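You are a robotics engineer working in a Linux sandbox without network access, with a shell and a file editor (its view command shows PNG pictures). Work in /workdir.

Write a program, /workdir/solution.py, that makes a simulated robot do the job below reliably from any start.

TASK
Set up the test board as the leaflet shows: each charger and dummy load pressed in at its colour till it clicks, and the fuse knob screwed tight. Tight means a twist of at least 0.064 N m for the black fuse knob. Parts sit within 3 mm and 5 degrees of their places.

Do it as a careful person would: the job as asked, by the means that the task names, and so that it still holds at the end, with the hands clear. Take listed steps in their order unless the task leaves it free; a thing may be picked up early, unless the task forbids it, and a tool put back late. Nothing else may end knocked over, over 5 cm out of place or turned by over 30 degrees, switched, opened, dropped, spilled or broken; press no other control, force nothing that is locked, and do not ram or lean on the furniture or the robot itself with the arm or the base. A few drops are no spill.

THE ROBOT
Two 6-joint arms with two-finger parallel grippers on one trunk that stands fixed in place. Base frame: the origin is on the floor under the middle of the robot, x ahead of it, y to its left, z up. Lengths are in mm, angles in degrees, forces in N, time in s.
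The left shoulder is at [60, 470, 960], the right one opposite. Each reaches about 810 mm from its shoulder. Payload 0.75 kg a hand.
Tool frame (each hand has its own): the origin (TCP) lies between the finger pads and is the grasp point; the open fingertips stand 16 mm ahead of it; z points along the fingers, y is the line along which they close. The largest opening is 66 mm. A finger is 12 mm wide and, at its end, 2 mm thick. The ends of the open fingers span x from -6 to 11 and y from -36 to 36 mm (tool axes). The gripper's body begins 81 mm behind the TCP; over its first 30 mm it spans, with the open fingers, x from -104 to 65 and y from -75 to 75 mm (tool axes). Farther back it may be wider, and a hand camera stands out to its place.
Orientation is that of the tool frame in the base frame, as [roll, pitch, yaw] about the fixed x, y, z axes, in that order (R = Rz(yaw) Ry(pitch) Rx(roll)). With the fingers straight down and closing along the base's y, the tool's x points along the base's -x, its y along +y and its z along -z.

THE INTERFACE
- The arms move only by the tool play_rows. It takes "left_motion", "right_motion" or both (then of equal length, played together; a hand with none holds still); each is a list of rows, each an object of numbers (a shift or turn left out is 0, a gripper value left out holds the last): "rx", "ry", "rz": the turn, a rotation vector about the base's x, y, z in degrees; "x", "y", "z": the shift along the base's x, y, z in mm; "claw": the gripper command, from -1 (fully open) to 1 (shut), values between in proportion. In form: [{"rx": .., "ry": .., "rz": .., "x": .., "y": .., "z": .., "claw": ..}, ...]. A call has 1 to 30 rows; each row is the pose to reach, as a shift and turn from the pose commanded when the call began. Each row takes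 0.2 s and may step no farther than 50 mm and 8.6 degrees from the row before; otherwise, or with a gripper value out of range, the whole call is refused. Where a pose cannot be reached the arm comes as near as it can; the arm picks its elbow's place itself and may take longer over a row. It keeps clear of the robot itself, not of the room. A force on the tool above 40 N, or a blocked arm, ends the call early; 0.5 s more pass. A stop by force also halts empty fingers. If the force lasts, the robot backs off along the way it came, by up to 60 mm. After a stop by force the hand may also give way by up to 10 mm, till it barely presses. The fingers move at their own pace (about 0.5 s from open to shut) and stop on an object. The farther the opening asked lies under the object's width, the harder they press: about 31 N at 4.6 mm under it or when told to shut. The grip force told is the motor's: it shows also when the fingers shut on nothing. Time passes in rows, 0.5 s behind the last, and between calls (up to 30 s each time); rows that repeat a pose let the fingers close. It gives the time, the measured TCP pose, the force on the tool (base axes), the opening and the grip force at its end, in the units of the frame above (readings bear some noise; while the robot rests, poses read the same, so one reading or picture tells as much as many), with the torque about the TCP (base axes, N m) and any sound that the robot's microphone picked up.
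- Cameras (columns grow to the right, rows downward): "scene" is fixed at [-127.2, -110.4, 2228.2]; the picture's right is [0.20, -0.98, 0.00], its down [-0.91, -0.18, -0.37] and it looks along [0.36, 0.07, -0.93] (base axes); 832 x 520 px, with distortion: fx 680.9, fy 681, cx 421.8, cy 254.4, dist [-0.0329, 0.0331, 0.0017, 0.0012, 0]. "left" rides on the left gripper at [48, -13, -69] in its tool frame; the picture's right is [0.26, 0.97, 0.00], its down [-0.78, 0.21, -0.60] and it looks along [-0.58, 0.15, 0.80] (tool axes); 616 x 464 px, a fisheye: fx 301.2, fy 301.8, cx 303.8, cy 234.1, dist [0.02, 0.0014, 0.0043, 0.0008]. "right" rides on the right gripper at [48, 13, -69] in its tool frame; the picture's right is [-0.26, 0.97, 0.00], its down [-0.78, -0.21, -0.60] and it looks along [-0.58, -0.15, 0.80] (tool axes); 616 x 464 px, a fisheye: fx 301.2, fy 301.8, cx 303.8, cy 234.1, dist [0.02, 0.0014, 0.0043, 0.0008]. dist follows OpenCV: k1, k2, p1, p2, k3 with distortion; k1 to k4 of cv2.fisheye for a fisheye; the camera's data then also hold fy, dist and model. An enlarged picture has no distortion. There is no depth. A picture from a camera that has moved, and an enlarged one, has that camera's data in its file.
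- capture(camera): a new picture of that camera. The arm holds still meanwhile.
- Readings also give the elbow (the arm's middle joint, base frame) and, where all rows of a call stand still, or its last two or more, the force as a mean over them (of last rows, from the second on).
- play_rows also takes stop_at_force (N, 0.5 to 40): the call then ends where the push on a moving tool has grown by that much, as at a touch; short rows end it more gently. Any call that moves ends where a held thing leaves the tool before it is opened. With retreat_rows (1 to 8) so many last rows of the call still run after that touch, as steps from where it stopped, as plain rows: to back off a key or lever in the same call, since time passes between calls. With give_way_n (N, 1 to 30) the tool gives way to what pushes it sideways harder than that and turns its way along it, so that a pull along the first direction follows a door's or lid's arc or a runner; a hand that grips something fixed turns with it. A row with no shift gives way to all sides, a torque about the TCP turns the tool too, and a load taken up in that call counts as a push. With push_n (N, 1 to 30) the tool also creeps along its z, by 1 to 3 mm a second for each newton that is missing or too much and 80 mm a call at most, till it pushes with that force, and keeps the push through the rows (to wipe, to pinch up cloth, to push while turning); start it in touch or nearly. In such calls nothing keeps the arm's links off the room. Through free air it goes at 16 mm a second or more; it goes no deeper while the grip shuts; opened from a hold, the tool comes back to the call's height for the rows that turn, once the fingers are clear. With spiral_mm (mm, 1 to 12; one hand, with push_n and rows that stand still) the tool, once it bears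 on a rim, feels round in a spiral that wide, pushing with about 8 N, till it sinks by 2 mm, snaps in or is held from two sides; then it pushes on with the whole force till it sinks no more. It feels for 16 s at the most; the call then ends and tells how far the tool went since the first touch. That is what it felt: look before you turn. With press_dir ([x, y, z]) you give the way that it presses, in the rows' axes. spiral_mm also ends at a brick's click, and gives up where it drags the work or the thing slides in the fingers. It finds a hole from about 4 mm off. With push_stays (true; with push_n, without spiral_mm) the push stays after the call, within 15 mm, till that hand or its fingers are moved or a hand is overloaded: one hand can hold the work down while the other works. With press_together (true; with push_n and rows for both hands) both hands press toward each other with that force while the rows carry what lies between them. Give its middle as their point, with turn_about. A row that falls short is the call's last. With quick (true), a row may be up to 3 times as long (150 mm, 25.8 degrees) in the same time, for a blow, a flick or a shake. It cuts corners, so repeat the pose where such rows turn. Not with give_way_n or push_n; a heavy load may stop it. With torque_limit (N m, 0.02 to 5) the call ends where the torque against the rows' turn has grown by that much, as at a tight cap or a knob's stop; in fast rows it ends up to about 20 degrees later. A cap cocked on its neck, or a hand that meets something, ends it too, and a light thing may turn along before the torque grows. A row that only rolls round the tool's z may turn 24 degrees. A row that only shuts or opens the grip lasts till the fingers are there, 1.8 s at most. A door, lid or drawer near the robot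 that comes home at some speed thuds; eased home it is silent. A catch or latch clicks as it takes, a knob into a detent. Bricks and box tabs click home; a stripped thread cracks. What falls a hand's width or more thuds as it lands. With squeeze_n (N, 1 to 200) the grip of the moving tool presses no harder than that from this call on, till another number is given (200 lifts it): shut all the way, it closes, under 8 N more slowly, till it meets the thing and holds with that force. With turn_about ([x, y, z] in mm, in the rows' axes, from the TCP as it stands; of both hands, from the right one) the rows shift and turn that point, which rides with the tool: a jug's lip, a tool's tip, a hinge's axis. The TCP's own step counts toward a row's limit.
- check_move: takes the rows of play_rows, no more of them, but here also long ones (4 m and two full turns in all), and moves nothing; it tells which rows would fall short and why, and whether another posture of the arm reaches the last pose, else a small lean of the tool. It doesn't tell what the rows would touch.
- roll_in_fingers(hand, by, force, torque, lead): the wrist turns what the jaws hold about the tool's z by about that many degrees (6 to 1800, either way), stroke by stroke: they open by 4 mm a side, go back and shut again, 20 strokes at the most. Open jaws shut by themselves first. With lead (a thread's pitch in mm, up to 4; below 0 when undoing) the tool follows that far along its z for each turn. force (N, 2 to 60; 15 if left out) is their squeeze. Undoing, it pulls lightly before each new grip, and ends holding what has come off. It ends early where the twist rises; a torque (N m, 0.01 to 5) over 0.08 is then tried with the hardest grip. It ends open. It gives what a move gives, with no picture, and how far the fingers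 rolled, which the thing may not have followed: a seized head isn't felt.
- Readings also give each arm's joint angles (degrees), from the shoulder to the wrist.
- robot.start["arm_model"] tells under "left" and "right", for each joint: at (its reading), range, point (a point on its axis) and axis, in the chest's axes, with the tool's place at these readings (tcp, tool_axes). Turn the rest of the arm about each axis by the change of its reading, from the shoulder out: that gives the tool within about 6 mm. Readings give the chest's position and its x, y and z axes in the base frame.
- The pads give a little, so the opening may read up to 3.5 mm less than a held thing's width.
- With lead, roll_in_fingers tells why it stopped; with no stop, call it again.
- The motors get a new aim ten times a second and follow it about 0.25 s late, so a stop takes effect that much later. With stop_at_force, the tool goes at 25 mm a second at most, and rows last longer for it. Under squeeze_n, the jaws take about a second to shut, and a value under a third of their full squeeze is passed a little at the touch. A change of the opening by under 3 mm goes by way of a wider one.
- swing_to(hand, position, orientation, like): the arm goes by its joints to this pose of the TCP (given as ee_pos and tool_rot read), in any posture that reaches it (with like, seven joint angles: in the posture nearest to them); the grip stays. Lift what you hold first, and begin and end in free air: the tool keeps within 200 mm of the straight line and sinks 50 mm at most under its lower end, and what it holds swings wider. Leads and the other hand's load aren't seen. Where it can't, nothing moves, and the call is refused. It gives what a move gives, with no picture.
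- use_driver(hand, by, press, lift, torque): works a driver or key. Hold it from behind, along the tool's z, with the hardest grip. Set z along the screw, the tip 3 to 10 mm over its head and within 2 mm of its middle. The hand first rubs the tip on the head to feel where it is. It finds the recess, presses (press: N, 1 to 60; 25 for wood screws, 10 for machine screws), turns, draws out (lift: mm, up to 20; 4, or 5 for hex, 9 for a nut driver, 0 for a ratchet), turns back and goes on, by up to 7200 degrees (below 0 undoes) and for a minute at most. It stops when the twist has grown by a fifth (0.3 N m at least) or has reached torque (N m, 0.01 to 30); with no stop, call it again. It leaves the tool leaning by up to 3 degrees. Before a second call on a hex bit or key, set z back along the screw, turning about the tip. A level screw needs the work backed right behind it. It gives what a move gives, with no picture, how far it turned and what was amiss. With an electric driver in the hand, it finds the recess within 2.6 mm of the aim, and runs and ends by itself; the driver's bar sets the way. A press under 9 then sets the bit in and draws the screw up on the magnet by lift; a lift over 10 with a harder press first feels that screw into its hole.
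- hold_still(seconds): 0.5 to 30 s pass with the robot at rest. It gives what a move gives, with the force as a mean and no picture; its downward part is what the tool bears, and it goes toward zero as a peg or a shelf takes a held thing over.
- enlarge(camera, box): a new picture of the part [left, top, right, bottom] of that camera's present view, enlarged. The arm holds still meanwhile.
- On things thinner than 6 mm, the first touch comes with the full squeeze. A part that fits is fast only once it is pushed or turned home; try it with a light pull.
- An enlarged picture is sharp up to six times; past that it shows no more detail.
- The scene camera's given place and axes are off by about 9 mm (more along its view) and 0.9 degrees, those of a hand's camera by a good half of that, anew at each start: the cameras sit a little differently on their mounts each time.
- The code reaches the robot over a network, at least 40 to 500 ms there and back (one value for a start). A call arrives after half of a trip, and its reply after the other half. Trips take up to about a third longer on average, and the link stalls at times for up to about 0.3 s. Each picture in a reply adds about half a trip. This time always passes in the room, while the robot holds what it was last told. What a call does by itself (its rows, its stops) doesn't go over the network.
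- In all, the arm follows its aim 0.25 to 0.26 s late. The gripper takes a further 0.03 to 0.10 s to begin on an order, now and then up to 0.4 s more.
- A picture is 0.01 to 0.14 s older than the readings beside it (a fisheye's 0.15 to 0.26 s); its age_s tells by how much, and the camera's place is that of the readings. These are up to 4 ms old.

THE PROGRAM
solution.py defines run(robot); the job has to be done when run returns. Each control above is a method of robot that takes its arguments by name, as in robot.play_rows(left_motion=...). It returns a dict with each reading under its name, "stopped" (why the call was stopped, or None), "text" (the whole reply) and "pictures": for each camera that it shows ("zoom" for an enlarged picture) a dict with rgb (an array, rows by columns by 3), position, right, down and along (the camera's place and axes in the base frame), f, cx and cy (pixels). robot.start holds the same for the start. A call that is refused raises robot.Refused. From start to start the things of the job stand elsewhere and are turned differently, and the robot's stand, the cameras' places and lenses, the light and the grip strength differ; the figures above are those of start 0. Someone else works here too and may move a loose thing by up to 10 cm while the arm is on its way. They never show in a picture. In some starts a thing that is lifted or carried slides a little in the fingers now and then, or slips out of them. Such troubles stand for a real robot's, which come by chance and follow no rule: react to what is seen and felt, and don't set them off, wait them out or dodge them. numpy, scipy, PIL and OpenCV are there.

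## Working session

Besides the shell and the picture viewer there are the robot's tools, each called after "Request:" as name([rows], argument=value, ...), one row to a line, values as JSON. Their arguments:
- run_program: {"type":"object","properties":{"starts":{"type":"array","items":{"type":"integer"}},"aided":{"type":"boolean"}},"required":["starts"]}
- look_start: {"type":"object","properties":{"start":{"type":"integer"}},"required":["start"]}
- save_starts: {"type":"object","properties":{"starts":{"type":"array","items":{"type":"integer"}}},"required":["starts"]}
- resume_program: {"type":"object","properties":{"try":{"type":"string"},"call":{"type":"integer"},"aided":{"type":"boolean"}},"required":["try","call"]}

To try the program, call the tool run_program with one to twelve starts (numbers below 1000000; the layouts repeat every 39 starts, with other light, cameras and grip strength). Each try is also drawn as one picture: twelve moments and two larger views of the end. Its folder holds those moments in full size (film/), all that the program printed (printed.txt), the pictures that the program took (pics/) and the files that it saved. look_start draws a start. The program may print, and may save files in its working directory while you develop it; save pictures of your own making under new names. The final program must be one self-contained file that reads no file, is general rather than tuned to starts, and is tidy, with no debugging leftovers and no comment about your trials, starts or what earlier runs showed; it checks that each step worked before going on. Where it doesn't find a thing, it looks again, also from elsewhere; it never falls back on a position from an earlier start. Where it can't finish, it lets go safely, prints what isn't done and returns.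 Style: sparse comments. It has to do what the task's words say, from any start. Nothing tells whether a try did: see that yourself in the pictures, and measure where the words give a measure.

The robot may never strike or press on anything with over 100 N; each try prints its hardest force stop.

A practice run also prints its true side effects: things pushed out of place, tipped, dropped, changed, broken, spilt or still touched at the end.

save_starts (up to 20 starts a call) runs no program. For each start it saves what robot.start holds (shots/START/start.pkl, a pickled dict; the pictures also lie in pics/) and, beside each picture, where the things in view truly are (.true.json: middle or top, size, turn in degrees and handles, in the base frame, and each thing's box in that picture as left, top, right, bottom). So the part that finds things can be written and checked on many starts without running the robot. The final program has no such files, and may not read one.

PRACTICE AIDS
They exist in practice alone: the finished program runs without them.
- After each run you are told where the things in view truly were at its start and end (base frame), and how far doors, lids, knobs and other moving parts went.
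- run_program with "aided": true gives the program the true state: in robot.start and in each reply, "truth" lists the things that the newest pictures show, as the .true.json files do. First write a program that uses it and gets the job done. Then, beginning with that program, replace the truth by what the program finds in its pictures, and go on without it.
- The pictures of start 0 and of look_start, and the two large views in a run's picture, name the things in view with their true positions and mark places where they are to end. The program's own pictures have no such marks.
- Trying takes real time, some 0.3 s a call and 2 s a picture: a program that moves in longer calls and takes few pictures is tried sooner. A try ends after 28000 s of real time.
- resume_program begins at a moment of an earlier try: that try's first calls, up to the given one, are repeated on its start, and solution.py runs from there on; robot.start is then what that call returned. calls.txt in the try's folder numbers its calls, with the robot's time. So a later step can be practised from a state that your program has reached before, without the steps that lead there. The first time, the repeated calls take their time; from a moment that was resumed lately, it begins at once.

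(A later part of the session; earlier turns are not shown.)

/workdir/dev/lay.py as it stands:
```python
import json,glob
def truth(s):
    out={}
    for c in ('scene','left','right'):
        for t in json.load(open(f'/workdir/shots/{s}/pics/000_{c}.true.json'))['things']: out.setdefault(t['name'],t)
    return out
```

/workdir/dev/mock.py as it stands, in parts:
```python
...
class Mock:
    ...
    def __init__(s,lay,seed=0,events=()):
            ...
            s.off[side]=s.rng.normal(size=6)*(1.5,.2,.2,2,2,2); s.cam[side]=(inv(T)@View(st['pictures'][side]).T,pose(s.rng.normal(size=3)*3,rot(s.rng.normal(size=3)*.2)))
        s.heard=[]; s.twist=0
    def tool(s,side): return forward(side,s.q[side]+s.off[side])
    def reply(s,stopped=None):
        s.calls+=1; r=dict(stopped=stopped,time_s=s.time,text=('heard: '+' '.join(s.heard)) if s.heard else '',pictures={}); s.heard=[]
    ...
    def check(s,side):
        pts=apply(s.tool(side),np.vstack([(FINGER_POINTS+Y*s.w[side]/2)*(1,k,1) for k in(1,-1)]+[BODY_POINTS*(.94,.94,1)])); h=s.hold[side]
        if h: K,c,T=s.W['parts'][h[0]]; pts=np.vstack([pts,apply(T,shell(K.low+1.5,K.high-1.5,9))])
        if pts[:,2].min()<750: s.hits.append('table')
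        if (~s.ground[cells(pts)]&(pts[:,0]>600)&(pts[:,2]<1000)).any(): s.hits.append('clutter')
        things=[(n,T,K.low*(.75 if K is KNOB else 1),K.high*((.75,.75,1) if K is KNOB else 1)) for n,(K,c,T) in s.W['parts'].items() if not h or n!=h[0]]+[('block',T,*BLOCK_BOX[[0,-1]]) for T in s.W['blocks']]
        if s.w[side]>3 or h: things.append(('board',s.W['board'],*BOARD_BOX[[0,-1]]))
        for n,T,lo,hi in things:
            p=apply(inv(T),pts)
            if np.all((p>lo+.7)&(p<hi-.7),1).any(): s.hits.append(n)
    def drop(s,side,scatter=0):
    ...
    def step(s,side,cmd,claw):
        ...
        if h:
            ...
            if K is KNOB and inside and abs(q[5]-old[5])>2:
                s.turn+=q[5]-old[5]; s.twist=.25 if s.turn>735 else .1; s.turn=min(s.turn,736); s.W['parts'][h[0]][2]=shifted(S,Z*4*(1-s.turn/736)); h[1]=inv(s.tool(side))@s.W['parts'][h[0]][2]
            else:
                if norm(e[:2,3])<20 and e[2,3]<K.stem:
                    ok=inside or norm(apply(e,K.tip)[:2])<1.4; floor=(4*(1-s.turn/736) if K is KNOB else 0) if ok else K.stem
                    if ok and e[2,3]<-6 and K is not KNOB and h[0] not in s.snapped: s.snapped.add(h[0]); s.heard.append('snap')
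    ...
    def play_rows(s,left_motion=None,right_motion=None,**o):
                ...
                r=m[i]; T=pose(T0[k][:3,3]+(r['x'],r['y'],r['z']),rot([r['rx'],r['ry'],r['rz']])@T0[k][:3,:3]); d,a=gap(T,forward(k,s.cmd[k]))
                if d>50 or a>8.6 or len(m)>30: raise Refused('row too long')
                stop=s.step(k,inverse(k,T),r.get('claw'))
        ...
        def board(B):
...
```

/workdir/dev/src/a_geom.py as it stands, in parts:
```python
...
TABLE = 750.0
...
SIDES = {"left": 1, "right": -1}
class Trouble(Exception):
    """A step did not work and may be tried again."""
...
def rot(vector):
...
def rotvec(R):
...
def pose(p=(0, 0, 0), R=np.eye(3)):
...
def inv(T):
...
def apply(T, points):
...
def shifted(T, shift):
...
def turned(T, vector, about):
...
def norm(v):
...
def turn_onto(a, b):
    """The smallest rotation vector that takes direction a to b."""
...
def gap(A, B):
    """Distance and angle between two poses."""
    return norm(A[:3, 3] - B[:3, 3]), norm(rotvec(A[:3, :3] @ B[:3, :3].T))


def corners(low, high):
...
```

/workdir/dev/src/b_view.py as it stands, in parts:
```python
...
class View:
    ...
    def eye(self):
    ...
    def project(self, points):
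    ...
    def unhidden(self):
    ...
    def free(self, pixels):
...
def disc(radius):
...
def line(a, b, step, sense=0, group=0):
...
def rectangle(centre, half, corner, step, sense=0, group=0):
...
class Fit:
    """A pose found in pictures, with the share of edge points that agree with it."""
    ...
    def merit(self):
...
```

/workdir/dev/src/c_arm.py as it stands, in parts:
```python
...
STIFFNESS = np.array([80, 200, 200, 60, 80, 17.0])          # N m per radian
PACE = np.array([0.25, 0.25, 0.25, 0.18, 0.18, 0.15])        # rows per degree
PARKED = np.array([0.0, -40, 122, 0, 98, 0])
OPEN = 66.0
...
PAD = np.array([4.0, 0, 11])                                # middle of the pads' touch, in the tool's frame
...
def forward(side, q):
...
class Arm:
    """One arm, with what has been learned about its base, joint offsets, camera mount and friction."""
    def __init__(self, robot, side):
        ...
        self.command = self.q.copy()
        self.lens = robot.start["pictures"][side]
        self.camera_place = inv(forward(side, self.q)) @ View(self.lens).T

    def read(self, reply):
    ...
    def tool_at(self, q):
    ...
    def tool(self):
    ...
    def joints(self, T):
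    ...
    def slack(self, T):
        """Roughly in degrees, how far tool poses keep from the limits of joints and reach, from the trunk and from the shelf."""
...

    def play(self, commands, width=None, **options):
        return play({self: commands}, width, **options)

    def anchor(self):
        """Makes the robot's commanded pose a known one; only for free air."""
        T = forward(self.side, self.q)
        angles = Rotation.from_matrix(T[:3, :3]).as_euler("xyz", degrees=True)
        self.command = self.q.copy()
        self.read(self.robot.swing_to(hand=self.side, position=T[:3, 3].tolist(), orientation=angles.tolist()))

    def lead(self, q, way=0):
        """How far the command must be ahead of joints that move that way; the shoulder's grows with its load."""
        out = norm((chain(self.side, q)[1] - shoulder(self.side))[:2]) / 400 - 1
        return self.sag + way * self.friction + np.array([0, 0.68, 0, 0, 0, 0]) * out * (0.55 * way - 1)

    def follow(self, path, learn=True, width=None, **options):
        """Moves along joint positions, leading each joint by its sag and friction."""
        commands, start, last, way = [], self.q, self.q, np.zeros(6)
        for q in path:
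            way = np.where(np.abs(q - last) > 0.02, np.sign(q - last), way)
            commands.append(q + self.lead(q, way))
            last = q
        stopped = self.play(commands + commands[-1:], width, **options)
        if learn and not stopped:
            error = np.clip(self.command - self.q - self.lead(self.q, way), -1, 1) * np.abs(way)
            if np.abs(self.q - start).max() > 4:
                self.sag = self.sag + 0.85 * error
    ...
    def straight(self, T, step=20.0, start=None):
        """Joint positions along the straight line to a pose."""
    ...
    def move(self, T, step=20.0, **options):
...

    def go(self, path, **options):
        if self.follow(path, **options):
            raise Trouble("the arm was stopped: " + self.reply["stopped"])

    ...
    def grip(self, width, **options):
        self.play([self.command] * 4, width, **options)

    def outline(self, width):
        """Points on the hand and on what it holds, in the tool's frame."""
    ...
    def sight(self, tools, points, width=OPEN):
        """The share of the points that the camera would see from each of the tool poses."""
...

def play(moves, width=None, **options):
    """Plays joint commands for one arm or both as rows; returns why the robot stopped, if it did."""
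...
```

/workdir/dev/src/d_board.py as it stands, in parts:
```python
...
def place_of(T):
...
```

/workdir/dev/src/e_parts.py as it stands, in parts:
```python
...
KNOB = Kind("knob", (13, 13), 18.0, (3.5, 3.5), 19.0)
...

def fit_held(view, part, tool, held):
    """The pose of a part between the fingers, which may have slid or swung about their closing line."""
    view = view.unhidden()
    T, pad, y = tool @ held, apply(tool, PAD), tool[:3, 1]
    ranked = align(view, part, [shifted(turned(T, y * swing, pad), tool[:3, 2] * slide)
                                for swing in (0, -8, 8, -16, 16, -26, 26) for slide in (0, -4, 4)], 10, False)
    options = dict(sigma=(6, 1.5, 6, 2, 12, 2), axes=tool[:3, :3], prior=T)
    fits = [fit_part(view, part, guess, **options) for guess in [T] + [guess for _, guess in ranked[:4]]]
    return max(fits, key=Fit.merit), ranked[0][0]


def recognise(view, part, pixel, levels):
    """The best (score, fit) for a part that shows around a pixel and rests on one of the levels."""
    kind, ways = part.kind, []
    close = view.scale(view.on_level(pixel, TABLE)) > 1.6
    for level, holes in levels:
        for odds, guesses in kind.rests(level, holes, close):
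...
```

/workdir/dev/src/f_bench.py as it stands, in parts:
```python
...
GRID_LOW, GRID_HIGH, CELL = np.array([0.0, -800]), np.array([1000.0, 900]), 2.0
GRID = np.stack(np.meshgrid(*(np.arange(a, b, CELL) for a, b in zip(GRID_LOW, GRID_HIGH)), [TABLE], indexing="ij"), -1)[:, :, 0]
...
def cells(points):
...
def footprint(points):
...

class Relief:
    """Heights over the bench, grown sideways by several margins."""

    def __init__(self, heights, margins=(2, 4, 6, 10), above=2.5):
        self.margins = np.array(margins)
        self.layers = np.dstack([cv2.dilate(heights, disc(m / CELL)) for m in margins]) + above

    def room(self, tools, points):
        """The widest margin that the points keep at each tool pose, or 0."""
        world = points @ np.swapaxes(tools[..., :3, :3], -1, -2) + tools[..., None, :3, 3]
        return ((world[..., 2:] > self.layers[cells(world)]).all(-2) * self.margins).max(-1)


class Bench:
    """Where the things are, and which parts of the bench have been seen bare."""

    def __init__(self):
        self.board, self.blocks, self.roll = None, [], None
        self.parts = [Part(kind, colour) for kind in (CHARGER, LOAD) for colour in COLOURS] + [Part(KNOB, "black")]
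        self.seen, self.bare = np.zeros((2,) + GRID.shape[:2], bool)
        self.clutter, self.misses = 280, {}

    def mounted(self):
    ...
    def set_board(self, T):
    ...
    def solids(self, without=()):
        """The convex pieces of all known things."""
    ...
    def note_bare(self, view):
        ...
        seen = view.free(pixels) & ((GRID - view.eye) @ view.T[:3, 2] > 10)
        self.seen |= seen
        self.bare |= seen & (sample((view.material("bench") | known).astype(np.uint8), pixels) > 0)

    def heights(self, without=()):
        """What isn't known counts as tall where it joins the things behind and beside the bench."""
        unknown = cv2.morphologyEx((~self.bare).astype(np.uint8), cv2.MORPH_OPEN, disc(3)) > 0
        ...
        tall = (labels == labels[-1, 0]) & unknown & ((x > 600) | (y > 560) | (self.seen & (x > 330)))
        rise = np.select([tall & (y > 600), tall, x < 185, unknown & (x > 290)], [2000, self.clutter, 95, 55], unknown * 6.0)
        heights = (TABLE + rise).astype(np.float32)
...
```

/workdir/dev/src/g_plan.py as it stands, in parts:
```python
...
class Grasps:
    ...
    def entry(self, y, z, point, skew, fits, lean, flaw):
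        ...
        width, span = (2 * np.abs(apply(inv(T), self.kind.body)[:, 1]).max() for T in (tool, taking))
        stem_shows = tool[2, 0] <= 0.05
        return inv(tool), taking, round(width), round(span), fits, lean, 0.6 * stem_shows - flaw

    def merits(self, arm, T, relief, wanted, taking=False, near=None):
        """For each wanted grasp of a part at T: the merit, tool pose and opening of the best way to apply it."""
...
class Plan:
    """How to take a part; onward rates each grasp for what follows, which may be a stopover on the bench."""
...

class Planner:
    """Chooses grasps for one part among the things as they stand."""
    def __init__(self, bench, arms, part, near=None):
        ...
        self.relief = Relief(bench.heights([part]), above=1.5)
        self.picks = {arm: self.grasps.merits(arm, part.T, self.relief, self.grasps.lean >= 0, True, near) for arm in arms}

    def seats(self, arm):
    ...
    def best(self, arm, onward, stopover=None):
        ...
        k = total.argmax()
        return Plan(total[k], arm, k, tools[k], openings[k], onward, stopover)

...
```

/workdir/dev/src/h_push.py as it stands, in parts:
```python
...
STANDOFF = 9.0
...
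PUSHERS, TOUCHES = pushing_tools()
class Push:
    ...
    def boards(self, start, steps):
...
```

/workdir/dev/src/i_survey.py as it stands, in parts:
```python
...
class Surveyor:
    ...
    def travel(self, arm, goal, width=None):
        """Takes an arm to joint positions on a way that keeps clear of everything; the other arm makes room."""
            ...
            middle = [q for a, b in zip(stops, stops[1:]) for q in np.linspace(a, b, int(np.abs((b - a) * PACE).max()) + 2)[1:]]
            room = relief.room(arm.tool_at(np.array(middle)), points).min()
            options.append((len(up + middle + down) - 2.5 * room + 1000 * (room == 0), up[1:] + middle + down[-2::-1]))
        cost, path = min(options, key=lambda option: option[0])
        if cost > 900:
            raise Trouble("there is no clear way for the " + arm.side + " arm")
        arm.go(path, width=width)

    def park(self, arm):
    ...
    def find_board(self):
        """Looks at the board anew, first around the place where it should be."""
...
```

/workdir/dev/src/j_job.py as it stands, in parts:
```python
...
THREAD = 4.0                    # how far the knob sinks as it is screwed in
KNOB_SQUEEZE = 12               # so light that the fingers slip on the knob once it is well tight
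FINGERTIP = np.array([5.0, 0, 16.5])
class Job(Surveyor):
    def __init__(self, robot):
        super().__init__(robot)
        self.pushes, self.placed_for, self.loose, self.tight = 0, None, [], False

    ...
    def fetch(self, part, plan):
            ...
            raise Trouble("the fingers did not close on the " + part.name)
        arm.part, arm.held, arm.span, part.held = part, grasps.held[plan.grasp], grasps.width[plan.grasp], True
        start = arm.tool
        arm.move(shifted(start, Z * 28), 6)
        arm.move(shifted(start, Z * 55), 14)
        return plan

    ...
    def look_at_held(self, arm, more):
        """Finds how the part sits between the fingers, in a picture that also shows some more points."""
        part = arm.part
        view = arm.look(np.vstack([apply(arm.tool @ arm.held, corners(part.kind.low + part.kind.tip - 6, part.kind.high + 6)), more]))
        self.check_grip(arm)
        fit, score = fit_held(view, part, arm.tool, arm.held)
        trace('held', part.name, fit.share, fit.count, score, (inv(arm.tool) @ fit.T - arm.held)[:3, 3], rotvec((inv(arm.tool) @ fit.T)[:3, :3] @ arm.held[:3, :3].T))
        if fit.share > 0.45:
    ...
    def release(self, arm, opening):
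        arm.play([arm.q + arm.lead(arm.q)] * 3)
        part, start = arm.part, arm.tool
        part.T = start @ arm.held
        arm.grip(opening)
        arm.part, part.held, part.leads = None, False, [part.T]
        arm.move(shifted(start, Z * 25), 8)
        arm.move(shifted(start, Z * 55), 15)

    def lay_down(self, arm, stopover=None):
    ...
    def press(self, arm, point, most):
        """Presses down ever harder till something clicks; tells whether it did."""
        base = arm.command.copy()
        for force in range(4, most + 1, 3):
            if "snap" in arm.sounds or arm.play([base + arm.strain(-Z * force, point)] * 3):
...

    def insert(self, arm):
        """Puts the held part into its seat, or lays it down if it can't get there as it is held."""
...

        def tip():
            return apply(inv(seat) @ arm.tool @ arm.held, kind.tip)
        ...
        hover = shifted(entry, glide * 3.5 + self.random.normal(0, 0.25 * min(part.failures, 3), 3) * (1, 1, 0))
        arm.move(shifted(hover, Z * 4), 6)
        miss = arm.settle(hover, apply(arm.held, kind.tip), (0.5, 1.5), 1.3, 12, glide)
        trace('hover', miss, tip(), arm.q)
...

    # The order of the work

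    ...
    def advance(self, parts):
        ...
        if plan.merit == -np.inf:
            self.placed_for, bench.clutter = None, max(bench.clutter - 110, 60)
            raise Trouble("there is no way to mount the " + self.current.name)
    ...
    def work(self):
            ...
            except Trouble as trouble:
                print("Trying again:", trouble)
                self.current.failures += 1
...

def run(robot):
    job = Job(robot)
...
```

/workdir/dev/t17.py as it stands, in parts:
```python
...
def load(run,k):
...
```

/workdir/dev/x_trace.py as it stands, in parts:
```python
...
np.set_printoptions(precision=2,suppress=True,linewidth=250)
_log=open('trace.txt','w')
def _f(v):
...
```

View /workdir/v/a.png

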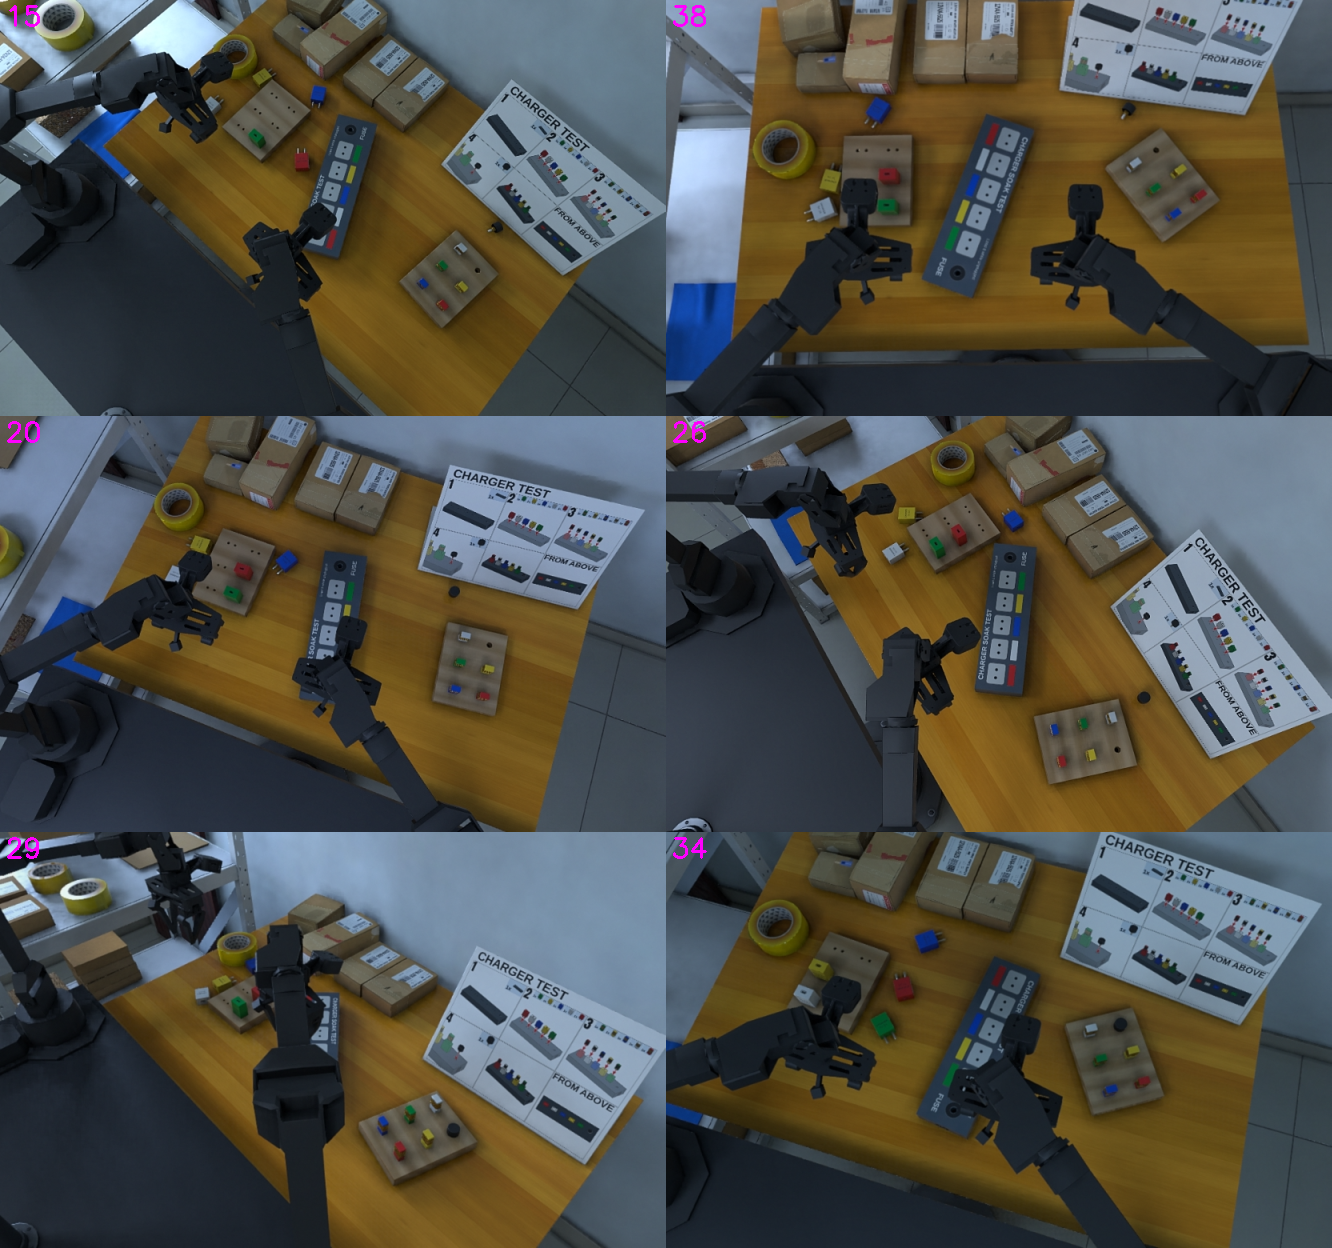

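```bash
cd /workdir/dev; cp -r src src_024; python3 - <<'E'
import re
def sub(f,a,b,n=1):
    s=open(f).read(); assert a in s,(f,a); open(f,'w').write(s.replace(a,b) if n==0 else s.replace(a,b,n))
# ---- arm: per-row widths, quick rolls, faster travel
f='src/c_arm.py'
sub(f,"PACE = np.array([0.25, 0.25, 0.25, 0.18, 0.18, 0.15]) ","PACE = np.array([0.21, 0.21, 0.21, 0.15, 0.15, 0.13]) ")
s=open(f).read(); i=s.index("def play(moves"); s=s[:i].rstrip()+"\n"
s=s.replace('''    def play(self, commands, width=None, **options):
        return play({self: commands}, width, **options)
''','''    def play(self, commands, width=None, **options):
        """Plays joint commands as rows, with one opening for all or one for each; returns why the robot stopped, if it did."""
        path, last = [], self.command
        for q, opening in zip(commands, np.broadcast_to(width, len(commands))):
            probes = forward(self.side, np.linspace(last, q, 5))
            rows = 4 * (np.array([gap(*probes[k:k + 2]) for k in range(4)]) / (46, 8)).max()
            rows = abs(q[5] - last[5]) / 22 if np.array_equal(q[:5], last[:5]) else max(rows, np.abs(q - last).max() / 9)
            path += [(step, opening) for step in np.linspace(last, q, int(rows) + 2)[1:]]
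            last = q
        for k in range(0, len(path), 30):
            start, rows = forward(self.side, self.command), []
            for q, opening in path[k:k + 30]:
                T = forward(self.side, q)
                values = np.r_[T[:3, 3] - start[:3, 3], rotvec(T[:3, :3] @ start[:3, :3].T)]
                rows.append(dict(zip(("x", "y", "z", "rx", "ry", "rz"), values.round(4).tolist())))
                if opening is not None:
                    rows[-1]["claw"] = float(np.clip(1 - 2 * opening / OPEN, -1, 1))
            self.read(self.robot.play_rows(**{self.side + "_motion": rows}, **options))
            self.command, stop = q, self.reply
            if stop["stopped"]:
                self.command = self.q.copy()
                if "now the measured" not in stop["stopped"]:
                    self.anchor()
                return stop["stopped"]
        return None
''')
s=s.replace('''        if self.follow(path, **options):
            raise Trouble("the arm was stopped: " + self.reply["stopped"])''','''        stopped = self.follow(path, **options)
        if stopped:
            raise Trouble("the arm was stopped: " + stopped)''')
s=s.replace("self.play([self.command] * 4, width, **options)","self.play([self.command] * 2, width, **options)")
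open(f,'w').write(s)
# ---- held fit
f='src/e_parts.py'
s=open(f).read(); i=s.index("def fit_held"); j=s.index("def recognise")
s=s[:i]+'''def fit_held(view, part, tool, held):
    """The pose of a part between the fingers: as it was taken, unless it has plainly slid or swung about their closing line."""
    view = view.unhidden()
    T, pad, y = tool @ held, apply(tool, PAD), tool[:3, 1]
    options = dict(axes=tool[:3, :3], prior=T)
    still = fit_part(view, part, T, sigma=(1, 0.7, 1, 0.5, 0.8, 0.5), **options)
    if still.share > 0.74 and gap(still.T, T)[1] < 3:
        return still
    ranked = align(view, part, [shifted(turned(T, y * swing, pad), tool[:3, 2] * slide)
                                for swing in (0, -8, 8, -16, 16, -26, 26) for slide in (0, -4, 4)], 10, False)
    moved = max((fit_part(view, part, guess, sigma=(6, 1.5, 6, 2, 12, 2), **options)
                 for guess in [still.T] + [guess for _, guess in ranked[:4]]), key=Fit.merit)
    return moved if moved.share > still.share + 0.06 and moved.merit() > 1.1 * still.merit() else still


'''+s[j:]
open(f,'w').write(s)
# ---- clutter
f='src/f_bench.py'
sub(f,"self.clutter, self.misses = 280, {}","self.clutter, self.misses = 105, {}")
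sub(f,'''"""What isn't known counts as tall where it joins the things behind and beside the bench."""''','''"""What isn't known counts as tall, and as rising farther back, where it joins the things behind and beside the bench."""''')
sub(f,"        rise = np.select([tall & (y > 600), tall, x < 185, unknown & (x > 290)], [2000, self.clutter, 95, 55], unknown * 6.0)",
"""        depth = cv2.distanceTransform(tall.astype(np.uint8), cv2.DIST_L2, 3) * CELL
        slope = np.clip(2 * depth, self.clutter, 320)
        rise = np.select([tall & (y > 600), tall, x < 185, unknown & (x > 290)], [2000, slope, 95, 55], unknown * 6.0)""")
# ---- grasps
f='src/g_plan.py'
sub(f,'''        stem_shows = tool[2, 0] <= 0.05
        return inv(tool), taking, round(width), round(span), fits, lean, 0.6 * stem_shows - flaw''','''        hides_stem = fits and tool[2, 0] > 0.05
        return inv(tool), taking, round(width), round(span), fits, lean, 0.6 - 3 * hides_stem - flaw''')
sub(f,'''        self.picks = {arm: self.grasps.merits(arm, part.T, self.relief, self.grasps.lean >= 0, True, near) for arm in arms}
''','''        T, self.error = levelled(part)
        self.picks = {arm: self.grasps.merits(arm, T, self.relief, self.grasps.lean >= 0, True, near) for arm in arms}
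''')
sub(f,"return Plan(total[k], arm, k, tools[k], openings[k], onward, stopover)","return Plan(total[k], arm, k, shifted(tools[k], self.error), openings[k], onward, stopover)")
sub(f,'''class Planner:''','''def levelled(part):
    """The pose of a part that rests flat, freed of its small errors in tilt and height, and the latter error."""
    T, k = part.T, np.abs(part.T[2, :3]).argmax()
    if abs(T[2, k]) > 0.997:
        T = turned(T, turn_onto(T[:3, k] * np.sign(T[2, k]), Z), apply(T, part.kind.middle))
    low = apply(T, part.kind.hull)[:, 2].min() - TABLE
    error = Z * low * (abs(low) < 4 and not part.sunk)
    return shifted(T, -error), error


class Planner:''')
# ---- job
f='src/j_job.py'
sub(f,'''        arm.part, arm.held, arm.span, part.held = part, grasps.held[plan.grasp], grasps.width[plan.grasp], True
        start = arm.tool
        arm.move(shifted(start, Z * 28), 6)
        arm.move(shifted(start, Z * 55), 14)
''','''        astray = inv(arm.tool) @ plan.tool
        astray = turned(pose((apply(astray, PAD) - PAD) * (1, 0, 1)), rotvec(astray[:3, :3]) * Y, PAD)
        arm.part, arm.held, arm.span, part.held = part, astray @ grasps.held[plan.grasp], grasps.width[plan.grasp], True
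        arm.lift()
''')
sub(f,'''        arm.move(shifted(start, Z * 25), 8)
        arm.move(shifted(start, Z * 55), 15)
''','''        arm.lift()
''')
sub(f,'''        part, start = arm.part, arm.tool
        part.T = start @ arm.held
''','''        part = arm.part
        part.T = arm.tool @ arm.held
''')
sub(f,"        fit, score = fit_held(view, part, arm.tool, arm.held)","        fit = fit_held(view, part, arm.tool, arm.held)")
sub(f,"fit.share, fit.count, score, (inv","fit.share, fit.count, (inv")
sub('src/c_arm.py','''    def go(self, path, **options):''','''    def lift(self, **options):
        """Raises the hand straight up, slowly at first."""
        self.go(self.joints(np.array([shifted(self.tool, Z * rise) for rise in (4, 9, 15, 22, 30, 42, 55)])), **options)

    def go(self, path, **options):''')
s=open(f).read(); i=s.index("    def insert(self, arm)"); j=s.index("        def tip():")
s=s[:i]+'''    def vantage(self, arm, entry, seat):
        """A tool pose over the entry from which the held part doesn't hide its seat."""
        marks = apply(seat, rectangle((0, 0, 0), (18, 12), 0, 6)[:, :3])
        shifts = np.array([self.bench.board[:3, 1] * aside + Z * rise for rise in (25, 45) for aside in (0, -20, 20, -40, 40)])
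        tools = np.array([shifted(entry, shift) for shift in shifts])
        clear = (Relief(self.bench.heights(), (4,), 5).room(tools, arm.outline(arm.width)) > 0) & (arm.slack(tools) > 0)
        return tools[np.argmax(np.minimum(arm.sight(tools, marks, arm.width), 0.7) - norm(shifts) / 130 + 2 * clear)]

    def insert(self, arm):
        """Puts the held part into its seat, or lays it down if it can't get there as it is held."""
        part, kind = arm.part, arm.part.kind
        planner, seat, looked = Planner(self.bench, [], part), self.bench.board @ part.seat, None
        for _ in range(3):
            target = planner.target(arm, [seat])
            if target is None:
                return self.lay_down(arm)
            seat, opening = target
            entry = shifted(seat, Z * kind.stem) @ inv(arm.held)
            if looked is not None and np.all(np.array(gap(entry, looked)) < (12, 9)):
                break
            self.travel(arm, arm.joints(self.vantage(arm, entry, seat)))
            seat, looked = self.find_seat(self.look_at_held(arm, apply(seat, corners((-45, -45, 0), (45, 45, 0)))), part), entry
        else:
            raise Trouble("the " + part.name + " keeps shifting between the fingers")

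'''+s[j:]
s=s.replace("        arm.move(shifted(hover, Z * 4), 6)\n","""        above = shifted(hover, Z * 18)
        arm.go(np.vstack([arm.straight(above, 12), arm.straight(shifted(hover, Z * 2), 5, above)]))
""")
i=s.index("        base = arm.command.copy()\n        forward_"); j=s.index("    # The order of the work")
s=s[:i]+'''        base, roll, twists = arm.command.copy(), np.eye(6)[5], []
        arm.play([base + roll * 15] * 2)
        idle = arm.torque @ arm.tool[:3, 2]
        try:
            for _ in range(700 // stroke + 18):
                turn = stroke if self.screwed + stroke < 0.95 * FULL_TURN else min(stroke, 30)
                start = base + roll * (stroke - turn) / 2
                steps = [(arm.command, 36), (start, 36), (start, 36), (start, 0), (start, 0)] + [(start + roll * turn, 0)] * 2
                if arm.play(*zip(*steps), squeeze_n=KNOB_SQUEEZE) or arm.width < 14:
                    break
                self.screwed += turn
                twists.append(idle - arm.torque @ arm.tool[:3, 2])
                trace('stroke', self.screwed, arm.width, idle, twists[-1], (arm.command - arm.q)[5], arm.tool[:3, 3] - tool[:3, 3], arm.sounds)
                self.tight = self.screwed > FULL_TURN and len(twists) > 2 and np.median(twists[-3:]) > TIGHT and twists[-1] > TIGHT
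                if self.tight:
                    break
        finally:
            arm.grip(38, squeeze_n=200)
        arm.lift()
        if not self.tight:
            raise Trouble("the knob did not get tight")

'''+s[j:]
s=s.replace("KNOB_SQUEEZE = 12 ","FULL_TURN = 720                 # the degrees that this takes at least\nTIGHT = 0.08                    # N m, with a margin over the 0.064 asked for\nKNOB_SQUEEZE = 12 ")
s=s.replace("self.pushes, self.placed_for, self.loose, self.tight = 0, None, [], False","self.pushes, self.placed_for, self.loose = 0, None, []\n        self.screwed, self.tight = 0, False")
s=s.replace("max(bench.clutter - 110, 60)","max(bench.clutter - 35, 35)")
open(f,'w').write(s)
# ---- mock
f='mock.py'
sub(f,"s.twist=.25 if s.turn>735 else .1;","s.twist=.15 if s.turn>735 else .01;")
sub(f,"if d>50 or a>8.6 or len(m)>30","if d>50 or a>(24 if d<.01 else 8.6) or len(m)>30")
sub(f,"if (~s.ground[cells(pts)]&(pts[:,0]>600)&(pts[:,2]<1000)).any(): s.hits.append('clutter')","if (pts[:,2]<s.tops[cells(pts)]).any(): s.hits.append('clutter')")
sub(f,"        s.heard=[]; s.twist=0\n","""        s.heard=[]; s.twist=0
        back=~s.ground&(GRID[...,0]>600)&(GRID[...,1]<600); d=ndimage.distance_transform_edt(back)*CELL; s.tops=back*(750+np.where(GRID[...,1]<0,np.minimum(1.7*d,250),np.maximum(90*(d>4),np.minimum(1.2*d,200))))
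""")
E
cat > oracle.py <<'E'
# perception replaced by the mock's truth plus noise
RNG=np.random.default_rng(0); MOCK=[None]
def noisy(T,p=.4,a=.3): return pose(T[:3,3]+RNG.normal(size=3)*p,rot(RNG.normal(size=3)*a)@T[:3,:3])
def mkfit(T,share=.95,n=300):
    f=Fit(T,np.arange(n)<share*n,np.zeros(n),np.zeros(6)); f.sunk=T[2,2]>.99 and (abs(T[2,3]-776)<1.5 or abs(T[2,3]-795)<1.5); return f
def true_T(part): return MOCK[0].W['parts'][part.name][2]
def shown(view,part): return view.free(view.project(apply(true_T(part),part.kind.shell))).mean()
def _enlarge(s,camera,box):
    s.pics+=1; s.time+=.3; lens=s.start['pictures'][camera]; l,t,r,b=box; h=max(r-l,b-t)/2
    d=(np.array([l+r,t+b])/2-(lens['cx'],lens['cy']))/lens['f']; T=forward(camera,s.q[camera])@s.cam[camera][0]@pose(R=rot(np.degrees(np.r_[-d[1],d[0],0])))
    out=s.reply(); out['pictures']['zoom']=dict(rgb=np.zeros((616,616,3),np.uint8),f=308/np.tan(h/lens['f']),cx=307.5,cy=307.5,position=T[:3,3],right=T[:3,0],down=T[:3,1],along=T[:3,2]); return out
Mock.enlarge=_enlarge
def _leads(self,views,parts):
    out=[]
    for p in parts:
        for v in views:
            if shown(v,p)>.8:
                f=mkfit(true_T(p)); f.T=noisy(f.T); out.append((1.8,p,f))
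    return out
Bench.leads=_leads
def _refine(self,view,part):
    part.sure=shown(view,part)>.3
    if part.sure: part.sunk=mkfit(true_T(part)).sunk; part.T=noisy(true_T(part),.3)
Bench.refine=_refine
def _nb(self,view):
    self.seen[:]=True; self.bare=MOCK[0].ground.copy()
    for sd in self.solids(): self.bare|=cv2.dilate(footprint(sd).astype(np.uint8),disc(2))>0
Bench.note_bare=_nb
def _fb(self,views): self.blocks=list(MOCK[0].W['blocks']); self.roll=MOCK[0].W['roll']
Bench.find_blocks=_fb; Bench.find_roll=_fb
def search_board(view,near=None,**o): return mkfit(noisy(MOCK[0].W['board'],.2,.03))
def fit_board(view,T,rough=False,**o): return mkfit(noisy(MOCK[0].W['board'],.1,.02))
def white_of(view,T): return np.zeros(3)
def calibrate(arms,sightings,place): return place
def fit_held(view,part,tool,held): return mkfit(noisy(true_T(part),.1,.1))
def fit_part(view,part,T,stem=True,**o): return mkfit(noisy(true_T(part),.1,.05),n=int(150*shown(view,part))+1)
def align(view,part,guesses,span,level=True): return [(.9*(gap(T,true_T(part))[0]<6),T) for T in guesses]
E
cat > m_run.py <<'E'
exec(open('lib.py').read()); exec(open('mock.py').read())
import sys,traceback,os,io,contextlib
ORACLE='-r' not in sys.argv
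if ORACLE: exec(open('oracle.py').read())
os.makedirs('/tmp/mk',exist_ok=True); os.chdir('/tmp/mk')
def shove(self,push,steps,arm,posture):
    r=arm.robot; start=self.bench.board; ready=start@push.face@pose(-X*STANDOFF)@PUSHERS[posture]
    self.travel(arm,arm.joints(shifted(ready,Z*70)),0); arm.move(ready,12); arm.move(shifted(ready,Z*70),12); r.time+=10
    old=r.W['board']; new=push.boards(old,[steps+r.rng.normal()*.1])[0]; new=shifted(new,r.rng.normal(size=3)*(2,2,0)); r.W['board']=new
    for P in self.bench.mounted(): r.W['parts'][P.name][2]=new@inv(old)@r.W['parts'][P.name][2]
    self.bench.set_board(push.boards(start,[steps])[0]); self.find_board(); trace('found',place_of(self.bench.board),place_of(new))
Job.shove=shove
src=open('/workdir/dev/x_trace.py').read(); R0,C0,A0,L0=Arm.read,Job.recover,Job.advance,Arm.look
for a in [a for a in sys.argv[1:] if a[0]!='-']:
    s,*ev=a.split(':'); s=int(s); Arm.read,Job.recover,Job.advance,Arm.look=R0,C0,A0,L0; os.makedirs(f'/tmp/mk/{s}',exist_ok=True); os.chdir(f'/tmp/mk/{s}'); os.system('rm -f *.pkl'); exec(src)
    r=Mock(s,events={int(e[1:]):dict(d='slip',s='slide')[e[0]] for e in ev}); t=time.time(); buf=io.StringIO()
    if ORACLE:
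        MOCK[0]=r
        for k in SIDES: r.off[k]*=0; r.cam[k]=(r.cam[k][0],np.eye(4))
    try:
        with contextlib.redirect_stdout(buf): run(r)
    except Exception: traceback.print_exc(limit=-3)
    tr=open('trace.txt').read(); msgs=[l.replace('Trying again: ','').replace('the ','') for l in buf.getvalue().splitlines()]
    print(a,'OK ' if len(r.snapped)==10 and r.turn>735 else 'BAD',f"cpu {time.time()-t:.0f} t {r.time:.0f} pics {r.pics} push {tr.count('found')} grips {tr.count('gripped')}",{h:r.hits.count(h) for h in set(r.hits)} or '',{m:msgs.count(m) for m in msgs} or '',flush=True)
E
cat >> x_trace.py <<'E'

import pickle,zlib,time as _time
_t0=_time.time(); _n=[0]
def _dump(job,name):
    robots=[a.robot for a in job.arms]; keep=[(a.lens,a.reply) for a in job.arms]
    for a in job.arms: a.robot=None; a.lens={**a.lens,'rgb':np.zeros((464,616,3),np.uint8)}; a.reply=None
    def plain(o): return o
    class P(pickle.Pickler):
        def persistent_id(self,o):
            if isinstance(o,Kind): return 'K'+o.name
            if isinstance(o,type) and o.__name__ in('Job','Arm','Bench','Part','View'): return 'C'+o.__name__
    import io; b=io.BytesIO(); P(b).dump(job); open(name,'wb').write(zlib.compress(b.getvalue(),1))
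    for a,r,k in zip(job.arms,robots,keep): a.robot=r; a.lens,a.reply=k
def load_job(name):
    import io
    class U(pickle.Unpickler):
        def persistent_load(self,p): return globals()[p[1:].upper() if p[0]=='K' else p[1:]]
    return U(io.BytesIO(zlib.decompress(open(name,'rb').read()))).load()
_adv=Job.advance
def _a(self,parts):
    _dump(self,f'job{_calls[0]}.pkl'); trace('--- advance wall',round(_time.time()-_t0),'cpu',round(_time.process_time())); return _adv(self,parts)
Job.advance=_a
_look=Arm.look; _views=[]
def _l(self,points):
    v=_look(self,points); P=self.part
    _views.append(dict(t=_calls[0],side=self.side,q=self.q,width=self.width,T=v.T,f=v.f,centre=v.centre,white=self.white,tool=self.tool,told=v.told,held=self.held,part=P and P.name)); pickle.dump(_views,open('views.pkl','wb')); return v
Arm.look=_l
E
sed -i 's/^def run(robot):/def run(robot):/' src/j_job.py; (time python3 m_run.py 25) 2>&1 | tail -12
```

```text
25 BAD cpu 65 t 810 pics 66 push 0 grips 16  {'white charger did not find its hole': 3, 'red charger did not find its hole': 1, 'black knob did not find its hole': 8, "Not done: ['black knob'] False": 1}

real	1m7.491s
user	1m4.865s
sys	0m1.059s
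```

```bash
cd /workdir/dev; grep -B4 TROUBLE /tmp/mk/25/trace.txt | cut -c1-150 | sed -n '1,12p;24,36p'; cat > prof.py <<'E'
import cProfile,pstats,sys
sys.argv=['m_run.py']+sys.argv[1:]
cProfile.run(open('m_run.py').read(),'/tmp/p.prof'); p=pstats.Stats('/tmp/p.prof'); p.sort_stats('cumtime').print_stats(45)
E
python3 prof.py 25 | cut -c1-130 | grep -v '^$' | head -55
```

```text
185 seat 0.95 285 [ 0.26 0.11 -0.07] [-0.03 -0.02 -0.01]
188 hover 0.17 [ 0.21 -0.92 3.58] [ -41.34 50.78 55.84 -14.98 41.56 -154.07]
190 in [-1.23 2.08 0.01]
191 down 8 [-1.43 2.59 -0.01] []
191 TROUBLE the white charger did not find its hole
--
199 seat 0.95 285 [-0.09 0.11 -0.15] [-0.03 0.01 0. ]
203 hover 0.47 [ 0.67 -0.42 2.9 ] [ -41.33 50.73 55.98 -14.88 41.53 -154.21]
204 in [-0.95 1.55 -0.12]
206 down 8 [-0.81 1.19 -0.2 ] []
206 TROUBLE the white charger did not find its hole
--
--
635 seat 0.95 285 [-0.02 0.13 -0.11] [-0.01 0.01 -0.01]
639 hover 0.35 [1.19 0.79 3.9 ] [ 56.28 24.58 100.72 -14.56 51.82 79.15]
640 in [-2.01 -2.3 0.13]
642 down 8 [-1.98 -2.2 0.13] []
642 TROUBLE the black knob did not find its hole
--
649 seat 0.95 285 [-0.09 -0.15 0.04] [-0.04 -0.01 0. ]
652 hover 0.85 [1.38 0.38 3.25] [ 56.11 24.4 101.16 -14.41 51.27 79.04]
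654 in [-2.36 -1.94 0.17]
656 down 8 [-2.04 -2.15 0.17] []
656 TROUBLE the black knob did not find its hole
--
25 BAD cpu 70 t 810 pics 66 push 0 grips 16  {'white charger did not find its hole': 3, 'red charger did not find its hole': 1, 'b
Mon Dec 21 23:16:00 2026    /tmp/p.prof
         6511878 function calls (6493012 primitive calls) in 72.658 seconds
   Ordered by: cumulative time
   List reduced from 2858 to 45 due to restriction <45>
   ncalls  tottime  percall  cumtime  percall filename:lineno(function)
    548/1    0.032    0.000   72.662   72.662 {built-in method builtins.exec}
        1    0.000    0.000   70.289   70.289 /workdir/dev/src/j_job.py:402(run)
        1    0.001    0.001   61.650   61.650 /workdir/dev/src/j_job.py:378(work)
       27    0.001    0.000   60.230    2.231 <string>:41(_a)
       27    0.004    0.000   59.807    2.215 /workdir/dev/src/j_job.py:339(advance)
    76/68    0.579    0.008   31.106    0.457 /workdir/dev/src/i_survey.py:34(travel)
       23    0.017    0.001   20.166    0.877 /workdir/dev/src/j_job.py:194(insert)
     8108   10.840    0.001   20.070    0.002 /workdir/dev/src/f_bench.py:42(room)
      380    0.319    0.001   18.352    0.048 /workdir/dev/src/c_arm.py:145(play)
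      310    0.062    0.000   17.421    0.056 /workdir/dev/src/c_arm.py:183(follow)
      274    0.004    0.000   16.281    0.059 /workdir/dev/src/c_arm.py:219(go)
       16    0.012    0.001   16.006    1.000 /workdir/dev/src/j_job.py:75(fetch)
      100    0.009    0.000   13.634    0.136 /workdir/dev/src/g_plan.py:96(__init__)
      232    7.856    0.034   12.831    0.055 /workdir/dev/src/f_bench.py:191(heights)
      386    0.131    0.000   12.434    0.032 <string>:111(play_rows)
      676    0.681    0.001    8.944    0.013 /workdir/dev/src/g_plan.py:9(rate)
     2408    0.274    0.000    8.864    0.004 <string>:82(step)
       12    0.006    0.001    8.858    0.738 /workdir/dev/src/i_survey.py:67(overlook)
      616    0.122    0.000    8.695    0.014 /workdir/dev/src/g_plan.py:53(merits)
        1    0.001    0.001    7.819    7.819 /workdir/dev/src/i_survey.py:103(prepare)
     2408    1.973    0.001    7.318    0.003 <string>:62(check)
       86    0.007    0.000    6.730    0.078 /workdir/dev/src/i_survey.py:149(find)
        8    0.000    0.000    6.722    0.840 /workdir/dev/src/i_survey.py:142(inspect)
    10526    3.110    0.000    6.353    0.001 /workdir/dev/src/f_bench.py:24(cells)
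     2011    5.750    0.003    5.750    0.003 {dilate}
      262    0.393    0.002    5.624    0.021 /workdir/dev/src/f_bench.py:38(__init__)
    22532    1.662    0.000    5.437    0.000 /workdir/dev/src/c_arm.py:31(chain)
   260157    5.381    0.000    5.381    0.000 {method 'reduce' of 'numpy.ufunc' objects}
        2    0.005    0.002    4.885    2.442 /workdir/dev/src/i_survey.py:83(sight_board)
        5    0.003    0.001    4.861    0.972 /workdir/dev/src/j_job.py:136(lay_down)
       10    0.003    0.000    4.570    0.457 /workdir/dev/src/i_survey.py:51(park)
    18149    0.051    0.000    4.565    0.000 /workdir/dev/src/c_arm.py:44(forward)
    15595    1.393    0.000    4.533    0.000 /workdir/dev/src/a_geom.py:28(rotvec)
    11975    0.216    0.000    4.358    0.000 /workdir/dev/src/a_geom.py:84(gap)
        3    0.000    0.000    3.722    1.241 /workdir/dev/src/j_job.py:56(place_board)
        3    0.019    0.006    3.569    1.190 /workdir/dev/src/h_push.py:47(__init__)
       14    0.029    0.002    3.477    0.248 /workdir/dev/src/i_survey.py:54(viewpoints)
    10320    0.055    0.000    3.047    0.000 {method 'all' of 'numpy.ndarray' objects}
   146893    2.575    0.000    2.856    0.000 /workdir/dev/src/c_arm.py:20(spin)
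        4    0.000    0.000    2.349    0.587 /workdir/dev/src/i_survey.py:79(overview)
```

```bash
cd /workdir/dev; python3 - <<'E'
def sub(f,a,b,n=1):
    s=open(f).read(); assert a in s,(f,a); open(f,'w').write(s.replace(a,b) if n==0 else s.replace(a,b,n))
f='src/f_bench.py'
s=open(f).read(); i=s.index("class Relief:"); j=s.index("class Bench:")
s=s[:i]+'''class Relief:
    """Heights over the bench, grown sideways by several margins."""

    def __init__(self, heights, margins=(2, 4, 6, 10), above=2.5):
        self.margins = np.array(margins)
        self.layers = np.dstack([cv2.dilate(heights, disc(m / CELL)) for m in margins]) + np.float32(above)

    def room(self, tools, points):
        """The widest margin that the points keep at each tool pose, or 0."""
        if not tools.size:
            return np.zeros(tools.shape[:-2])
        rows = np.moveaxis(tools[..., :3, :], -2, 0).reshape(3, -1, 4).astype(np.float32)
        x, y, z = rows @ np.vstack([points.T, np.ones(len(points))]).astype(np.float32)
        under = cv2.remap(self.layers, (y - float(GRID_LOW[1])) / CELL, (x - float(GRID_LOW[0])) / CELL, cv2.INTER_NEAREST,
                          borderMode=cv2.BORDER_REPLICATE).reshape(z.shape + (-1,))
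        return np.max([(z > under[..., k]).all(1) * m for k, m in enumerate(self.margins)], 0).reshape(tools.shape[:-2])


'''+s[j:]
i=s.index("    def heights(self")
s=s[:i]+'''    def surroundings(self):
        """What isn't known counts as tall, and as rising farther back, where it joins the things behind and beside the bench."""
        unknown = cv2.morphologyEx((~self.bare).astype(np.uint8), cv2.MORPH_OPEN, disc(3)) > 0
        labels = ndimage.label(unknown)[0]
        x, y = GRID[..., 0], GRID[..., 1]
        tall = (labels == labels[-1, 0]) & unknown & ((x > 600) | (y > 560) | (self.seen & (x > 330)))
        slope = np.clip(2 * CELL * cv2.distanceTransform(tall.astype(np.uint8), cv2.DIST_L2, 3), self.clutter, 320)
        rise = np.select([tall & (y > 600), tall, x < 185, unknown & (x > 290)], [2000, slope, 95, 55], unknown * 6.0)
        return (TABLE + rise).astype(np.float32)

    def heights(self, without=()):
        if self.ground is None:
            self.ground = self.surroundings()
        heights = self.ground.copy()
        for solid in self.solids(without):
            covered = footprint(solid)
            np.maximum(heights, solid[:, 2].max(), out=heights, where=covered, casting="unsafe")
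        return heights
'''
s=s.replace("self.clutter, self.misses = 105, {}","self.clutter, self.ground, self.misses = 105, None, {}")
s=s.replace("        self.seen |= seen\n","        self.seen, self.ground = self.seen | seen, None\n")
open(f,'w').write(s)
sub('src/j_job.py',"self.placed_for, bench.clutter = None, max(bench.clutter - 35, 35)","self.placed_for, bench.clutter, bench.ground = None, max(bench.clutter - 35, 35), None")
sub('oracle.py',"self.seen[:]=True;","self.seen[:]=True; self.ground=None;")
sub('src/a_geom.py','''    return norm(A[:3, 3] - B[:3, 3]), norm(rotvec(A[:3, :3] @ B[:3, :3].T))''','''    return norm(A[:3, 3] - B[:3, 3]), 2 * np.degrees(np.arcsin(min(np.linalg.norm(A[:3, :3] - B[:3, :3]) / 8 ** 0.5, 1)))''')
f='src/i_survey.py'
sub(f,'''            room = relief.room(arm.tool_at(np.array(middle)), points).min()
            options.append((len(up + middle + down) - 2.5 * room + 1000 * (room == 0), up[1:] + middle + down[-2::-1]))
        cost, path = min(options, key=lambda option: option[0])
        if cost > 900:
            raise Trouble("there is no clear way for the " + arm.side + " arm")
        arm.go(path, width=width)
''','''            options.append((up[1:] + middle + down[-2::-1], middle))
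        best = np.inf, None
        for path, middle in sorted(options, key=lambda option: len(option[0])):
            if len(path) - 2.5 * relief.margins[-1] < best[0]:
                room = relief.room(arm.tool_at(np.array(middle)), points).min()
                best = min(best, (len(path) - 2.5 * room if room else np.inf, path), key=lambda option: option[0])
        if best[1] is None:
            raise Trouble("there is no clear way for the " + arm.side + " arm")
        arm.go(best[1], width=width)
''')
f='mock.py'
sub(f,"ok=inside or norm(apply(e,K.tip)[:2])<1.4;","p0,p1=apply(inv(S)@T0,K.tip),apply(e,K.tip); ok=inside or norm((p0+(p1-p0)*np.clip(p0[2]/max(p0[2]-p1[2],1e-6),0,1))[:2])<(2 if K is KNOB else 1.4);")
sub(f,"        for n,T,lo,hi in things:\n","        for n,T,lo,hi in things:\n            if norm(T[:3,3]-s.tool_now[:3,3])>(300 if n in('block','board') else 170): continue\n")
sub(f,"        pts=apply(s.tool(side),np.vstack(","        s.tool_now=s.tool(side)\n        if s.tool_now[2,3]>1010: return\n        pts=apply(s.tool_now,np.vstack(")
E
(time python3 m_run.py 25) 2>&1 | tail -5;  grep -B4 TROUBLE /tmp/mk/25/trace.txt | cut -c1-150 | sed -n '1,12p'
```

```text
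25 OK  cpu 26 t 601 pics 49 push 0 grips 14  {'Not done: [] True': 1}

real	0m27.207s
user	0m28.312s
sys	0m0.474s
```

```bash
cd /workdir/dev; cat > m_all.sh <<'E'
#!/bin/bash
# m_all.sh ARGS : two mock processes
cd /workdir/dev; export OMP_NUM_THREADS=1 OPENBLAS_NUM_THREADS=1
echo "$@" | tr ' ' '\n' | xargs -P 2 -n 1 python3 m_run.py 2>&1 | sed "s/, 'Not done: \[\] True': 1//; s/{'Not done: \[\] True': 1}//" > /tmp/mk/all.txt; sort -n /tmp/mk/all.txt | cut -c1-330
E
chmod +x m_all.sh; time ./m_all.sh $(seq 0 19)
```

```text
Still running in the background as job /tmp/bash_jobs.1000/e409b018c5d4 (pid 5417).
```

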